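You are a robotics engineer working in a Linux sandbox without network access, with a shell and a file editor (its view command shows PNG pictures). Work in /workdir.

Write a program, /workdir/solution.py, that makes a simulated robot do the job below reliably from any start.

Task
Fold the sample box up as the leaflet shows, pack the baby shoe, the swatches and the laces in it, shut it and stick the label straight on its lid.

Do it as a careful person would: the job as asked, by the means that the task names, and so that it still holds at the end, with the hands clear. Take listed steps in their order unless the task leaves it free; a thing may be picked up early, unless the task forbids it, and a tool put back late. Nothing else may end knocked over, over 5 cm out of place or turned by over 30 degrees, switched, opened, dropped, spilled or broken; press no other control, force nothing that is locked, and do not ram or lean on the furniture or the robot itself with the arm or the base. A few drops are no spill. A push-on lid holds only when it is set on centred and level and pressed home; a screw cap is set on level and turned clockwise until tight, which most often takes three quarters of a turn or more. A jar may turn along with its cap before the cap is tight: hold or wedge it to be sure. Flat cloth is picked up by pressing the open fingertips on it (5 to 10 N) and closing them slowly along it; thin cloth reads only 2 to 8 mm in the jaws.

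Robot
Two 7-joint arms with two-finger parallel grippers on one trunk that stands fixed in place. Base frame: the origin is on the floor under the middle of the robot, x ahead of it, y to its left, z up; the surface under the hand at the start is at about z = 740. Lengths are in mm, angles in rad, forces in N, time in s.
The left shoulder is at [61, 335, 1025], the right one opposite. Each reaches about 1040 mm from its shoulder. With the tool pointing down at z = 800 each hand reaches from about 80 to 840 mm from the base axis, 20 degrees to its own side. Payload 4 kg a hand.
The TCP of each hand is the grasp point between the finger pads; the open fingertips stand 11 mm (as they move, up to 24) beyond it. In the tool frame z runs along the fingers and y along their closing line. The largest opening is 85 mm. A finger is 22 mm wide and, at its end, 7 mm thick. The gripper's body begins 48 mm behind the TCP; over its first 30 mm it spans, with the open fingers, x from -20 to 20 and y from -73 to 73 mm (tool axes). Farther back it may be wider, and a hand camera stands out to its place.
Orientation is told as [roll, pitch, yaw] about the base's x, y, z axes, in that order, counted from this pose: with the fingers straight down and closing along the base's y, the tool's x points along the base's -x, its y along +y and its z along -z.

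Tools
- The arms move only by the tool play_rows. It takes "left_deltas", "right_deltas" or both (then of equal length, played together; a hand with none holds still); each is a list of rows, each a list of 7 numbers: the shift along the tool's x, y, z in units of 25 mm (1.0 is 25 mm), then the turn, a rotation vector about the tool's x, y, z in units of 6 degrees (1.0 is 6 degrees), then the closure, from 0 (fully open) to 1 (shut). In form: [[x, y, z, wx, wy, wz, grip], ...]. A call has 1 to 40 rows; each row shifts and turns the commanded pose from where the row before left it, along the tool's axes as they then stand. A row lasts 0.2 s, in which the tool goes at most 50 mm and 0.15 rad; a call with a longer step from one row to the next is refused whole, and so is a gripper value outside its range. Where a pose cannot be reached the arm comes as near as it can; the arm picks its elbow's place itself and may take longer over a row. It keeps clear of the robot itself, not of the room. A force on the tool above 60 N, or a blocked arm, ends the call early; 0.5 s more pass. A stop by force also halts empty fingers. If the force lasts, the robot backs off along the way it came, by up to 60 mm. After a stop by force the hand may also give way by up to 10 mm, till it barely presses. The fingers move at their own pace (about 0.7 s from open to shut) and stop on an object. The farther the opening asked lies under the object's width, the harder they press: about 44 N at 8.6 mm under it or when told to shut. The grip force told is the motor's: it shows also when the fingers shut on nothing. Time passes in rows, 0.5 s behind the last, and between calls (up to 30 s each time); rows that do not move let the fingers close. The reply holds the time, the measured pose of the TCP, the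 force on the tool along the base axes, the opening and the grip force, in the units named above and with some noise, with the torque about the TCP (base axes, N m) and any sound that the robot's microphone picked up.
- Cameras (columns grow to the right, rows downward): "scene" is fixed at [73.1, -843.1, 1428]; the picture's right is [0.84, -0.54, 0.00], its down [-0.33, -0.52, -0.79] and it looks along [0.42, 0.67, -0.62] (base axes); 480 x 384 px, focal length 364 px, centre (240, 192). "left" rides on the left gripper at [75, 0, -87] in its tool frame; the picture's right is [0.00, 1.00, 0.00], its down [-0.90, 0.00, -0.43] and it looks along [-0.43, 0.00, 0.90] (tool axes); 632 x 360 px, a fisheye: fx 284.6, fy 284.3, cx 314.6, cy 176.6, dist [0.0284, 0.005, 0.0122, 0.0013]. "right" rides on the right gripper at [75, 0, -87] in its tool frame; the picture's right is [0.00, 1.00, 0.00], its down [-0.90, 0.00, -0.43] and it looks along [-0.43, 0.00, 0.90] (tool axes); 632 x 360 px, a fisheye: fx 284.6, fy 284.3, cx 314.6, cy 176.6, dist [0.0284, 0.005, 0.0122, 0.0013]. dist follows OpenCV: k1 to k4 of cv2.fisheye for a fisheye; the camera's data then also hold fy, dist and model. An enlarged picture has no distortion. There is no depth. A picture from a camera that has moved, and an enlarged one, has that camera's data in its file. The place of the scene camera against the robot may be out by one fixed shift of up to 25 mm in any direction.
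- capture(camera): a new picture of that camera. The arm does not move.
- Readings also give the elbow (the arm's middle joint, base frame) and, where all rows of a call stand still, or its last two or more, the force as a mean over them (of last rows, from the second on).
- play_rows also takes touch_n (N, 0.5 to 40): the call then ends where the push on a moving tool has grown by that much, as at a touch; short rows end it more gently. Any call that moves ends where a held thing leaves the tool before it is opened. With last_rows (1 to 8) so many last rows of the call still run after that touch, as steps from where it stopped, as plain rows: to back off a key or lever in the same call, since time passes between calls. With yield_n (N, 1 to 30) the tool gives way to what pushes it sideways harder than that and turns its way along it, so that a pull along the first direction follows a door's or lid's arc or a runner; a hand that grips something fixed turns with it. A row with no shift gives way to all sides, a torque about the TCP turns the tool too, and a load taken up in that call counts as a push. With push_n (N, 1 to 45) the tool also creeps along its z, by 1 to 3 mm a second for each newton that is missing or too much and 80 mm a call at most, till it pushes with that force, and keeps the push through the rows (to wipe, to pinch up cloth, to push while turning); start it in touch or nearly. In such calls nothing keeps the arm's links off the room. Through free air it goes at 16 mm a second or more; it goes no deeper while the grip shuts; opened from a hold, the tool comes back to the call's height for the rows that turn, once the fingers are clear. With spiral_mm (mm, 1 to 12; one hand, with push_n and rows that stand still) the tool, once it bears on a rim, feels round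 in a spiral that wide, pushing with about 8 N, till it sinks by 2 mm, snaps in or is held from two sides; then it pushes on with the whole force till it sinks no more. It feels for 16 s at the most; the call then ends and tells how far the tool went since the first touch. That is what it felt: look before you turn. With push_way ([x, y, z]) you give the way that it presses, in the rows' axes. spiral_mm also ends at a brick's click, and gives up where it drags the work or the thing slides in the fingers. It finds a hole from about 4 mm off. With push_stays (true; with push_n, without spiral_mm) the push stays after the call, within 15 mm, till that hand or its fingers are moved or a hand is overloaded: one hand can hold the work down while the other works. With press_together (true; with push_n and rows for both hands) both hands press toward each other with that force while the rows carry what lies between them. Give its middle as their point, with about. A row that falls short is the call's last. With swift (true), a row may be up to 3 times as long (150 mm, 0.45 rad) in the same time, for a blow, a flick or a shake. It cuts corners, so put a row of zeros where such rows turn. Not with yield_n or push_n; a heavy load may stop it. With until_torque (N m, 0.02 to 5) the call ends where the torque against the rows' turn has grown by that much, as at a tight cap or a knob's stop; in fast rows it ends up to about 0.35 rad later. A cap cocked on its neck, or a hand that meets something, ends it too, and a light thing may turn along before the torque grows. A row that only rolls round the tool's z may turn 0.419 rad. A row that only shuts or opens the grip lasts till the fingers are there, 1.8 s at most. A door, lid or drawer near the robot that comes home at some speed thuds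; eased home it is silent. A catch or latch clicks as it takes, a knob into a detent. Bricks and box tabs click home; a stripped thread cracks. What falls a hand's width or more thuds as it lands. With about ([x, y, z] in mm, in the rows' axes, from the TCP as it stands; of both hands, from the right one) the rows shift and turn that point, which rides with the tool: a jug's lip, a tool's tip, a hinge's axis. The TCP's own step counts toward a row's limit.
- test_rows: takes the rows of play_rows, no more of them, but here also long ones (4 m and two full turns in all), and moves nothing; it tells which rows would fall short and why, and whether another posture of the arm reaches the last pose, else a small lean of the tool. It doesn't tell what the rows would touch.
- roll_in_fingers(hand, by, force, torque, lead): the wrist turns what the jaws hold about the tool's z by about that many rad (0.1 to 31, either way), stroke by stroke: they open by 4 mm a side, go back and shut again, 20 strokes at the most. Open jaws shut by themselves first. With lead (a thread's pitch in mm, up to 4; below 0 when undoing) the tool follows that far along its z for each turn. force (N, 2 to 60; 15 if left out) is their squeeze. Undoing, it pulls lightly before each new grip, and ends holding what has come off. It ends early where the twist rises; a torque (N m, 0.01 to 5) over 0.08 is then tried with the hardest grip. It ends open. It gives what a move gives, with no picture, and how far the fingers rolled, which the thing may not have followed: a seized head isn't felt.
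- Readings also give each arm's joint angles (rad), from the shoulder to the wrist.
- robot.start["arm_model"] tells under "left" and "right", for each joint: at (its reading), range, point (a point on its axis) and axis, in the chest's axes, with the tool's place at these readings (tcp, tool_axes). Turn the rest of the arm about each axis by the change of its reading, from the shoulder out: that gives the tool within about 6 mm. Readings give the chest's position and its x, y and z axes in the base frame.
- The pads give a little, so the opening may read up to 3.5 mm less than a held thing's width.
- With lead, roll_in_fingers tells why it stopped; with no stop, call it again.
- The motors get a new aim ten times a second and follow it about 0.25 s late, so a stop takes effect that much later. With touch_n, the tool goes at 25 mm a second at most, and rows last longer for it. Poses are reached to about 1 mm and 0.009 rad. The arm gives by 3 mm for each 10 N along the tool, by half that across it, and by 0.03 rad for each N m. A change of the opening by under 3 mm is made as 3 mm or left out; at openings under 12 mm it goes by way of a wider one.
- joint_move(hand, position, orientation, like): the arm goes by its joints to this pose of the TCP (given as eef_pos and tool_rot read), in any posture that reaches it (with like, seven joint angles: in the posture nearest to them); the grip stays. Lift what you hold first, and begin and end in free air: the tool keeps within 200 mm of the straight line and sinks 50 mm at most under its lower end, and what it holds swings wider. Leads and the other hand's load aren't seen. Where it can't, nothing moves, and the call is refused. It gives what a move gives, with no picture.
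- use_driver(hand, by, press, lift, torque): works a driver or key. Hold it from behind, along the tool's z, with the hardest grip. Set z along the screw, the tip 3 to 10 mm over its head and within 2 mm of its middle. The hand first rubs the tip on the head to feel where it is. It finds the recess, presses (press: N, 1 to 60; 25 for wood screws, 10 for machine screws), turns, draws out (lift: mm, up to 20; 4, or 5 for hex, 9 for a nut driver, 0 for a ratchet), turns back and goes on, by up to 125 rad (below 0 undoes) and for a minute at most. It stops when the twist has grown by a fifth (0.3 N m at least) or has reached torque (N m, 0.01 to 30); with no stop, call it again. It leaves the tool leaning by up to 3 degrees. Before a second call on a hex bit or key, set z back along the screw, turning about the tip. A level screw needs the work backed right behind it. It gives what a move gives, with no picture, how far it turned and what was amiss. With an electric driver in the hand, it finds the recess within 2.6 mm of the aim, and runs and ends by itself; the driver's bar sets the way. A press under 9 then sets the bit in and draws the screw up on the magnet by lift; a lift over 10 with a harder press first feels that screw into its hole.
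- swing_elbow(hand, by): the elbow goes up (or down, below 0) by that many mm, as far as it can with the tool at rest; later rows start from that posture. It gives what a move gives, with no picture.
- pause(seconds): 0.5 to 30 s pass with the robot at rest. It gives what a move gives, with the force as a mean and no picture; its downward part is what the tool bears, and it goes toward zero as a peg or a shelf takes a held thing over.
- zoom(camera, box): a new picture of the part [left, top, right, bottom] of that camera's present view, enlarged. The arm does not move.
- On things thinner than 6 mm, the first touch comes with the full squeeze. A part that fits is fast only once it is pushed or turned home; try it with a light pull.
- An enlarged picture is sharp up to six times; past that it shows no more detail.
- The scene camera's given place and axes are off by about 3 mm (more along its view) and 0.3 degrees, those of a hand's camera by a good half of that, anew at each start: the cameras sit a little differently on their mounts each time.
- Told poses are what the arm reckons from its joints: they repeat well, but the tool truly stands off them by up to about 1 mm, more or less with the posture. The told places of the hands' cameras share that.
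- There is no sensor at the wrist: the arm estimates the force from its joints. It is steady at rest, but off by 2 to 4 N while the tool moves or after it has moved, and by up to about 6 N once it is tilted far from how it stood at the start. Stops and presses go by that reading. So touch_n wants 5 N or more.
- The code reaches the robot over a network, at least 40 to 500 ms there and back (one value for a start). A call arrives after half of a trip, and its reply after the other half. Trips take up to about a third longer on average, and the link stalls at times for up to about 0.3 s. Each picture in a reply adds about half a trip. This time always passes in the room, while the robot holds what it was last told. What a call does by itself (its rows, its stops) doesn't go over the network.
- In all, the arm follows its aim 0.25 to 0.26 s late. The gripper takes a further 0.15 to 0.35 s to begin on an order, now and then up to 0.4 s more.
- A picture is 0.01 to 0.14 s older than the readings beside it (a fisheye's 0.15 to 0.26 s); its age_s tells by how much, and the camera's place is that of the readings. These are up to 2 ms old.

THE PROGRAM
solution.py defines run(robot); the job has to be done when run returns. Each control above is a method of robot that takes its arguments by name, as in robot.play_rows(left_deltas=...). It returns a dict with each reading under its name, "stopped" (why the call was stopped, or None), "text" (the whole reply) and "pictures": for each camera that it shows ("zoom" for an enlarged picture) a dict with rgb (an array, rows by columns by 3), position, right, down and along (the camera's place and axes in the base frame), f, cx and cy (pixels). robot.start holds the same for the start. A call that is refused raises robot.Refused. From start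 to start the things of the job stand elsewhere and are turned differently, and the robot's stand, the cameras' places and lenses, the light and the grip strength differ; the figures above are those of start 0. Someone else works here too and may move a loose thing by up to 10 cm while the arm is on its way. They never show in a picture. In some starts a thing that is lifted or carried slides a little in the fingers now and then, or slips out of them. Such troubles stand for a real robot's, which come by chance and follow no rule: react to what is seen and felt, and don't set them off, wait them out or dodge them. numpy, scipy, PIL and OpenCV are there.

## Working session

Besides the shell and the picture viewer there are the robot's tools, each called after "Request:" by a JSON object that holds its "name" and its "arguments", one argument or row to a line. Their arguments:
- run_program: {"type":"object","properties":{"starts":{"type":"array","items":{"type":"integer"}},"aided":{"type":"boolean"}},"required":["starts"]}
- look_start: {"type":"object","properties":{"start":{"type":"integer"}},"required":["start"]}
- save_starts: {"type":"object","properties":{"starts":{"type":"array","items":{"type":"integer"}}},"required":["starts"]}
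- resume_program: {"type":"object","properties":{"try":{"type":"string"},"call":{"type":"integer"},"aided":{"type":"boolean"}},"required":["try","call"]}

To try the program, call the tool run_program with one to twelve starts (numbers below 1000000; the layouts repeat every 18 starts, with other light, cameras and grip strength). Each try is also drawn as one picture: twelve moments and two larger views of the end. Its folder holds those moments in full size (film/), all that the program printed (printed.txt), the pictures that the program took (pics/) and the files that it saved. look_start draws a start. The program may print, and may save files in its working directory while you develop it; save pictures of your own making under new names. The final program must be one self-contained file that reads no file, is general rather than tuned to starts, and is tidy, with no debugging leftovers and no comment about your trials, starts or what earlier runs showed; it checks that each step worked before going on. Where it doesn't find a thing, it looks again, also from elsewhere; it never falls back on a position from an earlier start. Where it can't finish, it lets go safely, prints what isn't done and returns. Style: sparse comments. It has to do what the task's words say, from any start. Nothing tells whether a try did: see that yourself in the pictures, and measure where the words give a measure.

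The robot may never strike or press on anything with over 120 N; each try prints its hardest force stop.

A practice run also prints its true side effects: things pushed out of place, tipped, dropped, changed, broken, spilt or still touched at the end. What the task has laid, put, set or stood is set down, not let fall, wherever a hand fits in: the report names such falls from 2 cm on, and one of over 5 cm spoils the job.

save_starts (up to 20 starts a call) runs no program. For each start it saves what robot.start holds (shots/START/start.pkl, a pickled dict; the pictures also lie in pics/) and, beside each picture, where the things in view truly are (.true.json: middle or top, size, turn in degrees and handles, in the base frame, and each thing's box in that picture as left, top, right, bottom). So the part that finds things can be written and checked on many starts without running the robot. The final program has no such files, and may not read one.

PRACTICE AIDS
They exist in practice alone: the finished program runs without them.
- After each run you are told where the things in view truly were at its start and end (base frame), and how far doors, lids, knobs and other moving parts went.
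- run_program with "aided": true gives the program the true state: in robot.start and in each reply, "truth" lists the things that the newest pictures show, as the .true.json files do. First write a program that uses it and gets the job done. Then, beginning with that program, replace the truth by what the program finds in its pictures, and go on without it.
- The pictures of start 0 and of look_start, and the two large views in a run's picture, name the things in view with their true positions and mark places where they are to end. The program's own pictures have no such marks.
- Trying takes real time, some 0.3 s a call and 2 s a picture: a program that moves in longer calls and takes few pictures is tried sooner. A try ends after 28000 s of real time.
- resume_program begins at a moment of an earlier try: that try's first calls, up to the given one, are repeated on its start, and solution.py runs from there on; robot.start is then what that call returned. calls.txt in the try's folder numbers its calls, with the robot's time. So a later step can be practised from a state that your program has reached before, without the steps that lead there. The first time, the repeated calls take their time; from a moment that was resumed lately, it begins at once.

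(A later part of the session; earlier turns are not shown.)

```bash
cd /workdir; cat src/d_fold.py
```

```text
# ---------------------------------------------------------------- folding the front and the back wall
class Crease:
    """Fingertip poses in the plane across a crease; e points from the crease out along the flat flap."""

    def __init__(self, B, s, at, e, yaw):
        self.B, self.s, self.at, self.e, self.yaw = B, s, V(*at), V(*e), yaw
        self.out = B.M @ V(e[0], s * e[1], 0)

    def tip(self, x, w, gap=0.0):
        return self.B.pose(self.s, *(self.at + self.e * x), w, self.yaw, gap=gap)

    def corner(self, a, r):
        """The fingertip's corner on the edge of a flap that is r long and raised by a."""
        c, sn = cs(a)
        return self.tip(r * c + 1.4 * sn + 6.5, 1.4 + r * sn - 1.4 * c)

    def vector(self, a, radial, along):
        c, sn = cs(a)
        return self.out * (radial * c - along * sn) + V(0, 0, radial * sn + along * c)


def peel(A, C, length, squeeze, lift, end):
    """Pushes on a flap's edge from the table and takes it up along its arc by friction."""
    h = C.s
    for extra in range(3):
        down = pushing(h, C.corner(0, length + 7 + 3 * extra), (0, 0, -4 - 2 * extra))
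        with suppress(Bump):
            A.move(h, raised(down, 9), down, down, pushing(h, C.corner(0, length), C.vector(0, -squeeze(0), -3 - extra)), speed=6)
        off = (A.pose(h) - C.corner(0, length))[:3]
        log(A, 'push %.1f' % (off @ C.out), [h, -h], C.B)
        if off[2] < 1.6 and off @ C.out < 5:
            break
        A.move(h, raised(A.pose(h), 8))
    length += np.clip(off @ C.out, -6, 4)
    angles = [0, *span(0, 20, 5.1), 20, *span(20, end, 8.5)]
    A.move(h, *(pushing(h, C.corner(a, length), C.vector(a, -squeeze(a), lift * min(1, a / 14) - 0.5)) for a in angles))
    log(A, 'peeled', [h], C.B)


def front_grip(B, a, gap=0.0, r=43.0, out=0.0):
    """The right hand's pinch on the front wall, raised by a."""
    c, s = cs(a)
    return B.grip(R, V(-64 - r * c - out * s, 50, 1.4 + r * s - out * c), V(-c, 0, s), (0, -1, 0), gap, 90)


def lid_grip(B, a, gap=0.0, bend=0.0):
    """The left hand's pinch on the lid from its side, with the back wall raised by a."""
    wall, e, v = V(cs(a)[0], 0, cs(a)[1]), V(cs(a + bend)[0], 0, cs(a + bend)[1]), V(0, 1, 0)
    c, s = cs(80)
    return B.grip(L, V(64, 62, 1.4) + 68.3 * wall + 110 * e, c * e + s * v, c * v - s * e, gap, 270)


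def raise_front(A, B, edge):
    """Raises the front wall and takes hold of it; gives the blank's frame, or None where the fingers missed."""
    # The wall is pushed away from the place where its edge crosses the table's.
    v = max((30, 50, 68), key=lambda v: min(abs(B.at(-133.5, -v, 0)[0] - edge), 12) - v / 30)
    place = lambda B: (B.pose(L, 10, 5 - v, CARD + 2.8, 180, 14, 25), Crease(B, R, (-64, v), (-1, 0), 90))
    hold, C = place(B)
    for _ in range(4):
        A.travel({L: raised(hold, 50), R: raised(C.corner(0, 74.5), 55)}, 80)
        F = spot_blank(A.look(L, R), 0.3)
        note('blank', F, v)
        if F is None:
            return None
        same, B = B.near(F, 8, 3), F
        hold, C = place(B)
        if same:
            break
    A.travel({L: raised(hold, 6), R: raised(C.corner(0, 74.5), 6)}, 0)
    A.press(L, hold, 26, 6 * C.out)
    a = next((a for a in range(64, 86, 2) if reach(R, front_grip(B, a)) > 275), 86)
    peel(A, C, 67.5, lambda a: 13 - a / 14, 3.5, 82)
    A.pause(2)
    catch = front_grip(B, a, 80, 33, max(0, 68 * cs(a - 36)[1] - 34))
    A.move(R, C.tip(45, 80), backed(catch, 55), catch, speed=25)
    A.move(R, front_grip(B, a, 44, 38), speed=10, wait=1)
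    caught = A.shut(R, front_grip(B, a)) and A.width(R) < 4.4
    log(A, 'pinched %d' % a, [R], B)
    if not caught:
        A.jaws(R, 30)
        A.move(R, backed(A.aim[R], 50))
    A.move(L, backed(hold, 60), aside(L, 220))
    return B if caught else None


def raise_back(A, B, D):
    """Lifts the blank by its front wall, creases both walls in the air and lands it at D; False where it was lost."""
    E = Frame(445, 0, 0)
    air = E.tilted(305, -16)
    a = 90 - np.hypot(*A.aim[R][4:6])
    A.go({R: [front_grip(B.tilted(150, 0), a), front_grip(B.toward(E, 0.7).tilted(240, 0), a - 12), front_grip(air, 25)],
          L: [backed(lid_grip(air, 0, 85), 100)]}, 35)
    air = E.tilted(305, -21)
    for a in (-2, -14, 10, -2):
        if not A.holds(R):
            return False
        A.move(L, backed(lid_grip(air, a, 85), 90), lid_grip(air, a, 85), speed=30)
        A.move(L, lid_grip(air, a), speed=10, wait=3)
        log(A, 'lid', [R, L], E)
        if A.holds(L):
            break
        A.jaws(L, 85)
        A.move(L, backed(A.aim[L], 90))

    # Share of the way to D, lift, pitch, front wall, back wall, lid; then the rows to get there and the rest in seconds.
    now = (0, 305, -21, 20, a, 0)
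    for *then, rows, rest in ((0, 130, 25, 143, 25, 0, 16, 10), (1, 70, 0, 90, 75, 0, 10, 0), (1, 0, 0, 80, 105, 0, 7, 0),
                              (1, 0, 0, 76, 138, -40, 8, 2), (1, 0, 0, 100, 90, -42, 8, 0), (1, 0, 0, 90, 88, -20, 3, 0)):
        if not (A.holds(L) and A.holds(R)):
            return False
        path = [(E.toward(D, t).tilted(lift, pitch), *angles) for t, lift, pitch, *angles in np.linspace(now, then, rows + 1)[1:]]
        A.go({R: [front_grip(F, f) for F, f, _, _ in path], L: [lid_grip(F, b, 0, lid) for F, _, b, lid in path]}, 35, abreast=True)
        log(A, 'carried', [R, L], D)
        if rest:
            A.pause(rest)
        now = then
    A.bear(L, 15)
    A.jaws(R, 30)
    A.move(R, backed(A.aim[R], 60))
    return A.holds(L)


# ---------------------------------------------------------------- folding the sides
def find_box(A, h, B, shape, v=25.0):
    """Looks down on the box from its front, and again from other places till its shape shows."""
    for du, dv, dw in ((0, 0, 0), (-25, 30, 40), (-40, 90, 90), (-60, 0, 110)):
        A.travel({h: B.pose(h, -30 + du, v + dv, 175 + dw, gap=60)}, 140)
        view, = A.look(h)
        F = spot_shape(view, B, shape, 110 + dw)
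        if F is not None and B.near(F, 25, 8):
            log(A, 'box', [], F)
            return F, view
        B = F or B
    if F is None:
        raise Trouble('the box does not look as it should')
    return F, view


def ear_pose(B, s, end, a):
    """The fingertip behind the front (-1) or the back (1) ear, turned in by a."""
    c, sn = cs(a)
    off = 1.4 + 11 * abs(c) + 6 * max(sn, 0)
    return B.pose(s, end * (66 - 46 * sn + off * c), 90 + 46 * c + off * sn, np.interp(a, (0, 150), (24, 14)),
                  0, -2 - 12 * end * min(a / 90, 1), 25)


def fold_ear(A, B, s, end, slant=0):
    """Sweeps an ear right round, so that it springs back no farther than square; its wall may slant outward."""
    behind = B.pose(s, (90 + 0.8 * slant) * end - 3, 139, 26, 8, (slant - 8) * end, 25)
    A.move(s, backed(behind, 65), behind, *(ear_pose(B, s, end, a) for a in span(-10, 172, 20)), speed=30, wait=10)
    log(A, 'ear', [s], B)
    A.move(s, ear_pose(B, s, end, 130), ear_pose(B, s, end, 90), B.pose(s, end * 5, 120, 30, 0, -4 * end, 25),
           B.pose(s, 0, 160, 90, 0, 0, 25))


def erect_front(A, B):
    way = [B.pose(R, u, 55, w, 0, 0, 10) for u, w in ((-60, 110), (-110, 95), (-105, 45), (-74, 45), (-86, 45))]
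    A.move(R, *way[:4], speed=30, wait=3)
    A.move(R, way[4], speed=5)
    A.move(R, way[1])


def hem_grip(B, s, outer, inner, gap=0.0):
    """The pinch on the inner wall, with the outer and the inner wall at these angles to the table."""
    hem = V(93.3, 1.4) + 68 * cs(outer) + 6.8 * cs(0.85 * outer + 0.15 * inner)
    return B.pose(s, 0, *(hem + 43 * cs(inner)), 0, 0, 90 - inner, gap)


def lift_side(A, B, s):
    """Creases the inner and the outer wall of a side and leaves them half raised."""
    C = Crease(B, s, (0, 168.1), (0, 1), 0)
    for _ in range(3):
        A.move(s, C.tip(73, 70), raised(C.corner(0, 73), 8))
        peel(A, C, 66, lambda a: 11 - a / 20, 2.5, 92)
        A.move(s, C.tip(45, 80), backed(hem_grip(B, s, 0, 64, 72), 45), hem_grip(B, s, 0, 64, 72), speed=25)
        caught = A.shut(s, hem_grip(B, s, 0, 64))
        log(A, 'hem', [s], B)
        if caught:
            A.move(s, *(hem_grip(B, s, a, 64 + a / 2) for a in span(0, 76, 15)), speed=20)
            A.move(s, hem_grip(B, s, 45, 82), hem_grip(B, s, 45, 82, 40), backed(hem_grip(B, s, 45, 82, 40), 45), speed=20)
            log(A, 'let go', [s], B)
            return
        A.move(s, backed(A.aim[s], 45))
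    raise Trouble('the %s side does not come up' % NAME[s])


def astride(B, s, v, w, lean, gap):
    """Jaws across the side wall, leaning outward by `lean`, and toward the robot to keep the hand off the lid."""
    (c, sn), up, front = cs(np.interp(lean, (0, 48), (20, 6))), V(0, *cs(90 - lean)), V(-1, 0, 0)
    return B.grip(s, V(28, v, w) + (11 * sn - 0.8) * up, c * up + sn * front, c * front - sn * up, gap, 0)


def straddle(B, s, outer, inner, d, lean, gap=None):
    """The inner fingertip on the inner wall, d from the hem, and the outer one against the outer wall."""
    c, sn = cs(lean)
    tip = V(93.3, 1.4) + 68 * cs(outer) + 6.8 * cs(outer + 10) + d * cs(inner) + 1.4 * cs(inner - 90)
    if gap is None:
        n = cs(outer - 90)
        gap = (2 - (tip - (93.3, 1.4)) @ n) / (V(c, -sn) @ n)
    return astride(B, s, *(tip + gap / 2 * V(c, -sn)), lean, gap)


def roll_side(A, B, s):
    """Rolls the inner wall over the ears and presses its tabs into their slots."""
    P = lambda *poses: [straddle(B, s, *p) for p in poses]
    A.move(s, astride(B, s, 215, 130, 25, 40), astride(B, s, 205, 72, 42, 40))
    A.move(s, *P((40, 82, 34, 45, 40), (58, 104, 34, 45, 45), (74, 122, 38, 48, 55), (80, 138, 45, 48, 62)), speed=15)
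    log(A, 'astride', [s], B)
    A.move(s, *P((83, 152, 45, 45), (84, 166, 44, 40), (84, 180, 42, 32), (85, 200, 41, 22), (86, 220, 40, 12)), speed=6, spin=4)
    log(A, 'level', [s], B)
    A.move(s, *P((88, 240, 40, 4), (90, 255, 42, 0)), speed=5, spin=4)
    log(A, 'down', [s], B)
    A.clicks = 0
    if A.force(s)[2] < 24:
        A.move(s, astride(B, s, 87.5, 15, 0, 15), speed=5)
        for _ in range(4):
            A.move(s, astride(B, s, 88, 3, 0, 15), speed=3)
            A.bear(s, 30)
            A.move(s, shifted(A.aim[s], 2 * s * B.M[:, 1], 0), wait=2)
            A.bear(s, 42)
            log(A, 'pressed', [s], B)
            A.jaws(s, 14)
            log(A, 'loose', [s], B)
            if A.clicks >= 2:
                break
    A.move(s, astride(B, s, 90, 40, 0, 14), speed=10)
    A.jaws(s, 30)
    A.move(s, astride(B, s, 90, 100, 0, 30))


def fold_side(A, B, s):
    """Folds the ears and the double wall of one side while the other hand holds the box down."""
    B, _ = find_box(A, s, B, FLAP[s], 165)
    for end in (-1, 1):
        fold_ear(A, B, s, end)
    if s == R:
        erect_front(A, B)
        A.move(L, raised(lid_grip(B, 93, 0, -10), -8), speed=15)
        A.bear(L, 18)
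        log(A, 'held', [L], B)
    for slant in (15, 28, None):
        B, view = find_box(A, s, B, FLAP[s], 185)
        card, bare = (share(view, c, B, [(u, s * v, 0) for u in range(76, 97, 4) for v in range(104, 145, 4)]) for c in ('card', 'pale'))
        log(A, 'behind %.2f %.2f' % (card, bare), [], B)
        if card < 0.1 + bare / 2:
            break
        if slant is None:
            raise Trouble('the %s back ear does not fold in' % NAME[s])
        fold_ear(A, B, s, 1, slant)
    lift_side(A, B, s)
    for _ in range(3):
        try:
            roll_side(A, B, s)
        except Bump:
            A.let_go(s)
        A.travel({s: B.pose(s, -20, 110, 175, gap=60)}, 110)
        view, = A.look(s)
        outside = share(view, 'card', B, [(u, s * v, 45) for u in range(-40, 21, 10) for v in (108, 114, 120)])
        log(A, 'outside %.2f clicks %d' % (outside, A.clicks), [], B)
        if outside < 0.3:
            return B
    raise Trouble('the %s side does not lock' % NAME[s])


def hold_wall(A, B, h):
    """Takes a finished side wall and holds the box down by it."""
    A.move(h, B.pose(h, -10, 90, 100, gap=34))
    A.move(h, B.pose(h, -10, 90, 48, gap=34), speed=20)
    if not A.shut(h, A.aim[h]):
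        raise Trouble('the %s wall is not between the fingers' % NAME[h])
    A.bear(h, 20)
    log(A, 'wall held', [R, L], B)


def slide_box(A, B, W, h):
    """Slides the box from B to W by the wall that the hand holds, and lets go of it."""
    A.move(-h, lane(B, -h, 0, 60))
    A.bear(h, 2)
    A.move(h, W.pose(h, *(B.local(A.aim[h][:3]) * (1, h, 1))), speed=20, spin=4)
    A.jaws(h, 34)
    A.move(h, raised(A.aim[h], 70))
    return W


def lean_lid(A, B):
    """The left hand bends the lid back, out of the hands' way, and lets go of it."""
    A.settle(L) if abs(A.force(L)[2]) < 6 else A.bear(L, 0)
    A.move(L, *(lid_grip(B, 88, 0, b) for b in (-20, -35, -50)), speed=20, wait=8)
    A.move(L, lid_grip(B, 88, 0, -25), lid_grip(B, 88, 50, -25), backed(lid_grip(B, 88, 50, -25), 100))
    A.move(L, B.pose(L, 20, 220, 200, 150, 0, 30, 60))


def fold_box(A, table):
    for _ in range(5):
        B = table.survey(A)
        D = table.folding_place()
        with suppress(Bump):
            B = raise_front(A, B, table.edge)
            if B is not None and raise_back(A, B, D):
                break
        A.let_go(L, R)
    else:
        raise Trouble('the front and the back wall do not come up')
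    B = fold_side(A, D, R)
    hold_wall(A, B, R)
    lean_lid(A, B)
    B = fold_side(A, B, L)
    return slide_box(A, B, table.packing_place(B), R)
```

```bash
cd /workdir; cat src/b_see.py src/c_plan.py
```

```text
# ---------------------------------------------------------------- seeing
def ramp(x, a, b):
    return np.clip((x - a) / (b - a), 0, 1).astype(np.float32)


def smooth(pic):
    return cv2.GaussianBlur(np.asarray(pic['rgb'], np.float32), (0, 0), 0.6) + 4


def colour_cast(pic):
    """How a camera shows grey: the coolest of the colours that are common in the bright parts of a picture."""
    rgb = smooth(pic)
    rgb = rgb[rgb.min(2) > 0.6 * np.percentile(rgb.min(2), 90)]
    warm, steps = np.log(rgb[:, 0] / rgb[:, 2]), np.arange(-0.45, 0.7, 0.01)
    count = V(*[(abs(warm - x) < 0.03).sum() for x in steps])
    grey = np.median(rgb[abs(warm - steps[np.argmax(count > 0.3 * count.max())] - 0.03) < 0.06], 0)
    return grey / grey[1]


class View:
    """A hand camera's picture, balanced against the grey of the room, with a soft mask for each colour."""

    def __init__(self, pic, hand, cast, mount=np.zeros(6)):
        self.hand = hand
        self.told = {k: np.array(v) if isinstance(v, (list, tuple)) else v for k, v in pic.items() if k != 'rgb'}
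        self.remount(mount)
        rgb = smooth(pic) / cast
        hi, lo = rgb.max(2), rgb.min(2)
        grey = (hi - lo < 0.15 * hi) & (hi > np.percentile(hi, 45))
        r, g, b = (rgb / (np.median(rgb[grey], 0) if grey.sum() > 500 else hi.mean())).transpose(2, 0, 1)
        warm, rosy = np.log(r / b), np.log(r / g)
        self.warm, self.light = warm.astype(np.float32), g.astype(np.float32)
        lit = ramp(g, 0.08, 0.14)
        self.mask = {
            'card': ramp(warm, 0.08, 0.32) * ramp(rosy - 0.55 * warm, 0.04, 0) * ramp(g, 0.15, 0.25),
            'pale': ramp(abs(warm), 0.32, 0.08) * ramp(g, 0.42, 0.58),
            'gold': ramp(warm, 0.05, 0.3),
            'red': ramp(rosy, 0.2, 0.4) * ramp(rosy - 0.76 * warm, -0.02, 0.04) * lit,
            'blue': ramp(-warm, 0.35, 0.6) * lit,
            'brown': ramp(warm, 0.12, 0.28) * ramp(rosy - 0.44 * warm, -0.02, 0.03) * ramp(rosy - 0.85 * warm, 0.03, -0.03) * ramp(g, 0.85, 0.7) * lit,
            'slate': ramp(-warm, 0.02, 0.1) * ramp(-warm, 0.6, 0.45) * ramp(g, 0.75, 0.6) * lit,
        }

    def remount(self, mount):
        """Corrects the camera's place by a shift (mm) and a turn (degrees) in its own axes."""
        axes = np.column_stack([self.told[k] for k in ('right', 'down', 'along')])
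        self.at, self.axes = self.told['position'] + axes @ mount[:3], axes @ turn(mount[3:], 1)

    def pixel(self, P):
        c, (x, y, z) = self.told, np.moveaxis((np.asarray(P, float) - self.at) @ self.axes, -1, 0)
        r = np.maximum(np.hypot(x, y), 1e-9)
        t = np.minimum(np.arctan2(r, z), 1.5)
        s = t * np.polyval([*c['dist'][::-1], 1], t * t) / r
        return np.stack([c['cx'] + c['f'] * x * s, c['cy'] + c['fy'] * y * s], -1)

    @staticmethod
    def sample(image, uv):
        uv = (uv - 0.5).astype(np.float32)
        return cv2.remap(image, uv[..., 0], uv[..., 1], cv2.INTER_LINEAR)

    def plan(self, image, F, w, cells, cell):
        """The image as it lies on the level w above the table, in a square round the frame F."""
        g = np.arange(-cells, cells + 1) * cell
        return self.sample(image, self.pixel(F.o + np.dstack(np.broadcast_arrays(g[:, None], g, w)) @ F.M.T))


def stencil(polygon, rim, yaw, cell, n):
    """Weights that average over a polygon, or over a rim that wide round it."""
    fine = np.zeros((4 * n, 4 * n), np.uint8)
    points = (polygon @ rz(yaw)[:2, :2].T)[:, ::-1] * 4 / cell + 2 * n - 0.5
    cv2.fillPoly(fine, [np.round(points * 16).astype(np.int32)], 255, shift=4)
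    if rim:
        fine = 255 * ((cv2.distanceTransform(255 - fine, cv2.DIST_L2, 3) < 1 + 4 * rim / cell) & (fine == 0)).astype(np.uint8)
    k = cv2.resize(fine, (n, n), interpolation=cv2.INTER_AREA).astype(np.float32)
    return k / k.sum()


def search(views, look, F, reach, yaws, cell, allowed=None):
    """Score and frame of the best fit within `reach` of F; a look lists patches (colour, level, polygon, rim, weight)."""
    half = math.ceil(max(np.linalg.norm(p[2], axis=1).max() + p[3] for p in look) / cell)
    m = round(reach / cell)
    plans = {key: np.max([v.plan(v.mask[key[0]], F, key[1], m + half, cell) for v in views], 0) for key in {p[:2] for p in look}}
    g = np.arange(-m, m + 1) * cell
    places = F.o[:2] + np.dstack(np.broadcast_arrays(g[:, None], g)) @ F.M[:2, :2].T
    barred = 0 if allowed is None else 9.0 * ~allowed(places)
    best = (-9, F)
    for yaw in yaws:
        score = -barred
        for key, plan in plans.items():
            k = sum(p[4] * stencil(p[2], p[3], yaw, cell, 2 * half + 1) for p in look if p[:2] == key)
            score = score + cv2.matchTemplate(plan, k.astype(np.float32), cv2.TM_CCORR)
        i = np.unravel_index(score.argmax(), score.shape)
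        if score[i] > best[0]:
            best = (float(score[i]), Frame(*places[i], wrap(F.yaw + yaw), F.o[2]))
    return best


def edge_marks(view, F, shape, reach):
    """Where the edges of a shape show: points of the model, and their normals and places in the picture."""
    edges, inner, outer = shape
    P, T = [], []
    eye = F.local(view.at)[:2]
    for a, b, low, high in edges:
        t = unit(b - a)
        for d in np.arange(3, np.linalg.norm(b - a) - 2.9, 4.0):
            P.append(V(*(a + t * d), low if (eye - a) @ V(t[1], -t[0]) > 0 else high))
            T.append(V(*t, 0))
    P, T = np.array(P), np.array(T)
    world = F.o + P @ F.M.T
    uv = view.pixel(world)
    along = view.pixel(world + T @ F.M.T) - uv
    out = view.pixel(world + np.cross(T, (0, 0, 1)) @ F.M.T) - uv
    normal = along[:, ::-1] * (1, -1) / np.maximum(np.linalg.norm(along, axis=1), 1e-9)[:, None]
    scale = (normal * out).sum(1)
    normal *= np.sign(scale)[:, None]
    steps = np.arange(-30, 30.1, 0.5)
    line = uv[:, None] + normal[:, None] * steps[:, None]
    inside, outside = (view.sample(view.mask[name], line) for name in (inner, outer))
    k = np.r_[np.ones(6), np.zeros(9)][None].astype(np.float32) / 6
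    fit = np.minimum(cv2.filter2D(inside, -1, k), cv2.filter2D(outside, -1, k[:, ::-1]))
    drop = cv2.filter2D(inside - outside, -1, V([1, 1, 1, 0, -1, -1, -1]) / 6)
    worth = (fit > 0.6) * drop * (abs(steps) < np.clip(reach * abs(scale), 2, 24)[:, None])
    i = np.clip(worth.argmax(1), 6, len(steps) - 7)
    good = (worth.max(1) > 0.2) & (abs(scale) > 0.25)
    rows, near = np.arange(len(i))[:, None], i[:, None] + np.arange(-5, 6)
    signal = view.sample(view.warm if 'card' in (inner, outer) else view.light, line)[rows, near]
    slope = np.maximum(np.gradient(signal, axis=1) * np.sign(signal[:, -1:] - signal[:, :1]), 0) ** 2 + 1e-9
    shift = (slope * steps[near]).sum(1) / slope.sum(1) - 0.3 * (inner == 'card')
    return P[good], normal[good], (uv + normal * shift[:, None])[good]


def misfit(view, F, marks):
    P, normal, uv = marks
    return ((view.pixel(F.o + P @ F.M.T) - uv) * normal).sum(1)


def fit_edges(views, F, shape, reach=10.0):
    """The frame near F whose edges lie on those seen, and how unsure it is at the worst (mm or degrees)."""
    for r in (reach, max(reach / 3, 3), 2):
        marks = [edge_marks(v, F, shape, r) for v in views]
        errors = lambda d: np.concatenate([misfit(v, F.moved(*d), m) for v, m in zip(views, marks)] + [d * (0.02, 0.02, 0.04)])
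        fit = least_squares(errors, np.zeros(3), loss='cauchy', f_scale=max(0.6, r / 5))
        F = F.moved(*fit.x)
    return F, 2 * np.sqrt(np.diag(np.linalg.inv(fit.jac.T @ fit.jac + 1e-6 * np.eye(3))).max())


def fit_mounts(views, F):
    """How each camera sits on its hand, from views of the flat blank at F."""
    spread = np.r_[([1.7] * 3 + [0.17] * 3 + [1.0] * 3) * 2, 50, 50, 20, [0.3] * 3 * len(views)]
    x = np.zeros(len(spread))

    def place(x):
        for i, v in enumerate(views):
            own = x[:9] if v.hand == L else x[9:18]
            v.remount(own[:6])
            v.at = v.at + own[6:] + x[21 + 3 * i:24 + 3 * i]
        return F.moved(*x[18:21])

    def errors(x):
        G = place(x)
        return np.concatenate([0.6 * soft * np.arctan(misfit(v, G, m) / soft) for v, m in zip(views, marks)] + [x / spread])

    for reach, soft in ((10, 3), (4, 1.3), (2, 1)):
        G = place(x)
        marks = [edge_marks(v, G, FLAT, reach) for v in views]
        x = least_squares(errors, x, max_nfev=12).x
    return {L: x[:6], R: x[9:15]}


def table_edge(views, limit):
    """The x of the table's near edge: the last step from dark to light short of `limit`."""
    rise = []
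    for v in views:
        light, card = (v.plan(image, Frame(300, 0, 0), 0, 100, 4)[50:150] for image in (v.light, v.mask['card']))
        step = np.log(np.maximum(light[2:], 0.05) / np.maximum(light[:-2], 0.05))
        rise.append(np.clip(step, 0, 0.3) * (light[2:] > 0.6) * (card[2:] + card[:-2] < 0.5))
    x = 104 + 4 * np.arange(98)
    strength = np.sort(rise, 0)[-2:].min(0).mean(1) * (x < limit)
    return float(x[strength > 0.6 * strength.max()].max() if strength.max() > 0.08 else limit)


def sides(polygon, low, high, keep=lambda u, v: True):
    """Those edges of an upright prism whose middles `keep` lets through."""
    return [(a, b, low, high) for a, b in zip(polygon, np.roll(polygon, -1, 0)) if keep(*(a + b) / 2)]


def blob(colour, w, polygon, rim, weight=1.0):
    return [(colour, w, polygon, 0, weight), (colour, w, polygon, rim, -weight)]


BLANK = mirrored([(-131.5, 12), (-131, 86), (-127.5, 97), (-126.5, 124), (-113, 148.5), (-72, 148.5), (-65, 147), (-64, 160),
                  (-60, 164), (-57.5, 232), (-48, 235), (-26, 235), (-20, 232.8), (20, 232.8), (26, 235), (48, 235), (57.5, 232),
                  (60, 164), (64, 160), (65, 147), (72, 148.5), (113, 148.5), (126.5, 124), (128, 94), (134, 86), (142, 103),
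                  (162, 124), (186, 140), (228, 140), (247, 85), (258, 76), (298, 76), (311, 69), (316.5, 56)])
SHOE = mirrored([(-62, 6), (-55, 15), (-42, 19), (-15, 18), (10, 21), (30, 25), (46, 20), (57, 10), (61, 3)])
OUTLINE = {'baby shoe': SHOE, 'swatches': rect(-33, 33, -21, 21), 'laces': rect(-38, 38, -12, 12), 'boot': 2.04 * SHOE,
           'label': rect(-46, 96, -60, 60), 'leaflet': rect(-64, 270, -230, 230)}
HEIGHT = {'baby shoe': 44, 'swatches': 17, 'laces': 18, 'boot': 70, 'label': 75, 'leaflet': 0}

# A shape is its edges, the colour inside and the colour outside.
FRONT = sides(rect(-65.4, 0, -88, 88), 0, 69, lambda u, v: u < -60)
FLAT = (sides(BLANK, 0, CARD), 'card', 'pale')
FLAP = {s: (sides(BLANK, 0, CARD, lambda u, v: s * v > 161) + FRONT, 'card', 'pale') for s in NAME}
TRAY = (sides(rect(-62, 30, -94.7, 94.7), 0, 70, lambda u, v: abs(v) > 90) + FRONT, 'card', 'pale')
SHUT = (sides(rect(-65.4, 65.4, -94.7, 94.7), 0, 70), 'card', 'pale')
ON_FEEDER = (sides(rect(-12, 46, -50, 50), 75, 75, lambda u, v: u > 0), 'pale', 'slate')
ON_LID = (sides(rect(-46, 46, -50, 50), LID, LID), 'pale', 'card')
LAID = (sides(rect(-46, 46, -50, 50), LID + 1, LID + 1, lambda u, v: u > v), 'pale', 'card')

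# For each thing: its look, the turns that it may have, the grid of the search and the least score.
LOOKS = {
    'baby shoe': (blob('red', 20, SHOE, 10, 1.5) + [('red', 30, rect(-50, -25, -7, 7), 0, -0.2)], range(0, 360, 10), 4, 0.42),
    'swatches': (blob('brown', 17, rect(-33, 2.5, -21, 21), 7, 0.8) + blob('gold', 17, rect(6.5, 11.5, -2.5, 2.5), 3, 0.3)
                 + [('pale', 17, rect(4, 33, -21, 21), 0, 0.2), ('red', 17, OUTLINE['swatches'], 0, -1),
                    ('card', 17, rect(-33, 2.5, -21, 21), 0, -0.5)], range(0, 360, 10), 3, 0.55),
    'laces': ([('blue', 12, rect(16, 37, -10, 10), 0, 0.5), ('blue', 12, rect(-37, -16, -10, 10), 0, 0.5),
               ('blue', 12, rect(-13, 13, -9, 9), 0, -0.6), ('blue', 12, rect(-37, 37, -11, 11), 7, -1.2)], range(0, 180, 10), 3, 0.5),
    'boot': (blob('blue', 25, OUTLINE['boot'], 15, 1.3), range(0, 360, 15), 8, 0.5),
    'label': ([('slate', 75, rect(46, 94, -58, 58), 0, 0.5), ('slate', 75, rect(-14, 46, 50, 58), 0, 0.15),
               ('slate', 75, rect(-14, 46, -58, -50), 0, 0.15), ('slate', 75, rect(-46, 46, -50, 50), 0, -0.6),
               ('pale', 75, rect(-46, 46, -50, 50), 0, 0.25), ('slate', 75, OUTLINE['label'], 20, -0.3)], range(-66, 67, 6), 4, 0.55),
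}


def spot(views, name, near=None, allowed=None):
    """The frame of a thing, near a place or anywhere on the table; None where no view shows it."""
    look, yaws, cell, least = LOOKS[name]
    F, radius = (Frame(520, 0, 0), 600) if near is None else (near.moved(0, 0, -near.yaw), 130)
    (score, F), view = max(((search([v], look, F, radius, yaws, cell, allowed), v) for v in views), key=lambda r: r[0][0])
    score, F = search([view], look, F, 8, [a + b for a in range(-10, 11, 2) for b in (0, 180)[:1 + (max(yaws) > 180)]], 1)
    note('spot', name, score, F)
    return F if score > least else None


def spot_blank(views, least=0.45):
    score, F = search(views, blob('card', 2, BLANK, 25), Frame(450, 0, 0), 280, range(-60, 61, 3), 5)
    note('spot', 'blank', score, F)
    return fit_edges(views, F, FLAT, 14)[0] if score > least else None


def spot_shape(view, F, shape, radius=110, least=0.4):
    """The frame near F at which a view shows the edges of a shape, or None."""
    eye, look = F.local(view.at)[:2], []
    edges = [e for e in shape[0] if np.linalg.norm(e[1] - e[0]) > 15]
    whole = sum(np.linalg.norm(b - a) for a, b, _, _ in edges)
    for a, b, low, high in edges:
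        out = unit(b - a)[::-1] * (1, -1)
        w, share = low if (eye - a) @ out > 0 else high, np.linalg.norm(b - a) / whole
        look += [(shape[1], w, V(a, b, b + k * 9 * out, a + k * 9 * out), 0, -k * share) for k in (-1, 1)]
    turns = max(6, radius // 18)
    score, F = search([view], look, F, radius, range(-3 * turns, 3 * turns + 1, 3), 3)
    F, unsure = fit_edges([view], F, shape, 7)
    note('spot', 'shape %.1f' % unsure, score, F)
    return F if score > least and unsure < 4 else None


def share(view, colour, F, points):
    """How much of a colour a view shows at these points of a frame."""
    return float(view.sample(view.mask[colour], view.pixel(F.o + np.array(points, float) @ F.M.T)[None]).mean())


# ---------------------------------------------------------------- finding things and choosing places
# Zones round the box (u from, u to, |v| up to) that each thing has to stay out of.
LOW, TALL = [(-66, 66, 238), (-15, 15, 268)], [(-115, 115, 240), (-30, 30, 303)]
FOLDING_ROOM = {'swatches': LOW, 'laces': LOW, 'leaflet': LOW, 'boot': TALL, 'label': TALL,
                'baby shoe': [(-66, 66, 238), (-25, 25, 283), (-112, 112, 190)]}
PACKING_ROOM = {**dict.fromkeys(('swatches', 'laces', 'baby shoe'), [(-130, 200, 160), (20, 170, 210)]),
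                **dict.fromkeys(('boot', 'label'), [(-90, 160, 190)]), 'leaflet': [(-66, 130, 170)]}
OUTLOOKS = [(500, 310, 1060, 270), (460, 250, 1080, 90), (620, 270, 1060, 130), (380, 300, 1080, 220)]


def outlook(A, i):
    """Views of the table from the i-th pair of high poses."""
    x, y, z, yaw = OUTLOOKS[i]
    A.travel({h: V(x, h * y, z, h * yaw, 0, 0, 85) for h in NAME}, 290)
    return A.look(L, R)


class Table:
    """The near edge of the table and the places at which the things were last seen."""

    def __init__(self):
        self.edge, self.things = 0.0, {}

    def within(self, places):
        return (places[..., 0] > self.edge - 10) & (places[..., 0] < self.edge + 600)

    def note(self, views):
        for name in LOOKS:
            F = spot(views, name, allowed=self.within)
            if F is not None:
                self.things[name] = F

    def seek(self, A, name):
        """Looks for a thing from one place after another."""
        for i in range(len(OUTLOOKS)):
            F = spot(outlook(A, i), name, allowed=self.within)
            if F is not None:
                self.things[name] = F
                return F
        raise Trouble('the %s cannot be found' % name)

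    def survey(self, A):
        """Finds the flat blank, sets the cameras right by it and notes what lies round it."""
        views = [View(A.robot.start['pictures'][NAME[h]], h, A.cast[h]) for h in NAME]
        for h in NAME:
            A.unwind(h)
        for i in range(len(OUTLOOKS)):
            views += outlook(A, i)
            B = spot_blank(views[-2:])
            if B is None:
                continue
            A.go({L: [B.pose(L, 50, 110, 230, 180, gap=85)], R: [B.pose(R, -20, 150, 230, 90, gap=85)]}, 45, 8.4)
            views += A.look(L, R)
            B = spot_blank(views[-2:])
            if B is None:
                continue
            alike = [v for v in views if len(edge_marks(v, B, FLAT, 8)[0]) > 110]
            if min(sum(v.hand == h for v in alike) for h in NAME) >= 2:
                break
        if B is None:
            raise Trouble('the flat box cannot be found')
        A.mount = fit_mounts(alike, B) if alike else A.mount
        for v in views:
            v.remount(A.mount[v.hand])
        B = fit_edges(views[-2:], B, FLAT, 5)[0]
        self.edge = table_edge(views, B.o[0] - 40)
        self.things['leaflet'] = Frame(self.edge + 470, -330, 0).tilted(0, 54)
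        self.note(views[2:])
        for name in LOOKS:
            if name not in self.things and name != 'boot':
                self.seek(A, name)
        note('survey', len(alike), self.edge, B, *A.mount.values())
        return B

    def best_place(self, room, poses, near=None):
        """The frame for the box that best keeps its zones clear of the things and the hand poses within reach."""
        places = V(*[(x, y, 0) for x in np.arange(max(self.edge + 85, 390), self.edge + 281, 10) for y in range(-150, 151, 10)])
        borders = {name: V(*[F.at(*p, 0) for a, b, _, _ in sides(OUTLINE[name], 0, 0) for p in span(a, b, 12)])
                   for name, F in self.things.items()}
        cost = (((places[:, :2] - (440, 0)) / (50, 60)) ** 2).sum(1)
        if near is not None:
            cost += np.linalg.norm((places - near.o)[:, :2], axis=1) / 15
        best = (math.inf,)
        for yaw in range(-30, 31, 3):
            clear = np.full(len(places), 30.0)
            for name, points in borders.items():
                u, v, _ = np.moveaxis((points - places[:, None]) @ rz(yaw), -1, 0)
                for a, b, side in room[name]:
                    clear = np.minimum(clear, np.maximum(np.maximum(a - u, u - b), abs(v) - side).min(1))
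            arm = np.linalg.norm(V(*[wrist(h, q) for h, q in poses(Frame(0, 0, yaw))])[:, None] + places, axis=-1)
            total = (cost + 0.4 * abs(yaw) + np.interp(clear, (-100, 6, 30), (300, 0, -12))
                     + np.interp(arm.min(0), (100, 262, 285), (400, 10, 0)) + np.interp(arm.max(0), (660, 700, 900), (0, 15, 400)))
            i = total.argmin()
            best = min(best, (total[i], *places[i, :2], yaw, clear[i], arm[:, i].min(), arm[:, i].max()))
        note('place', *best)
        return Frame(*best[1:4])

    def folding_place(self):
        def poses(B):
            return [(L, lid_grip(B, 88, 0, -50)), (R, front_grip(B, 76))] + [
                (s, q) for s in NAME for q in (astride(B, s, 205, 72, 42, 40), straddle(B, s, 80, 138, 45, 48), ear_pose(B, s, -1, 0))]

        return self.best_place(FOLDING_ROOM, poses)

    def packing_place(self, near):
        psi = label_angle(self.things['label'])

        def poses(B):
            return [(L, laying(label_place(B), psi, *p)) for p in LAYING] + [
                (h, q) for h in NAME for q in (top_grip(B, h, -24, 75), lane(B, h, 0, 60), wing_grip(B, h, 0, 100, 0, 44))] + [
                (L, backed(wing_grip(B, L, 66, -20, 7, 12), 70)), (R, side_view(B))]

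        return self.best_place(PACKING_ROOM, poses, near)
```

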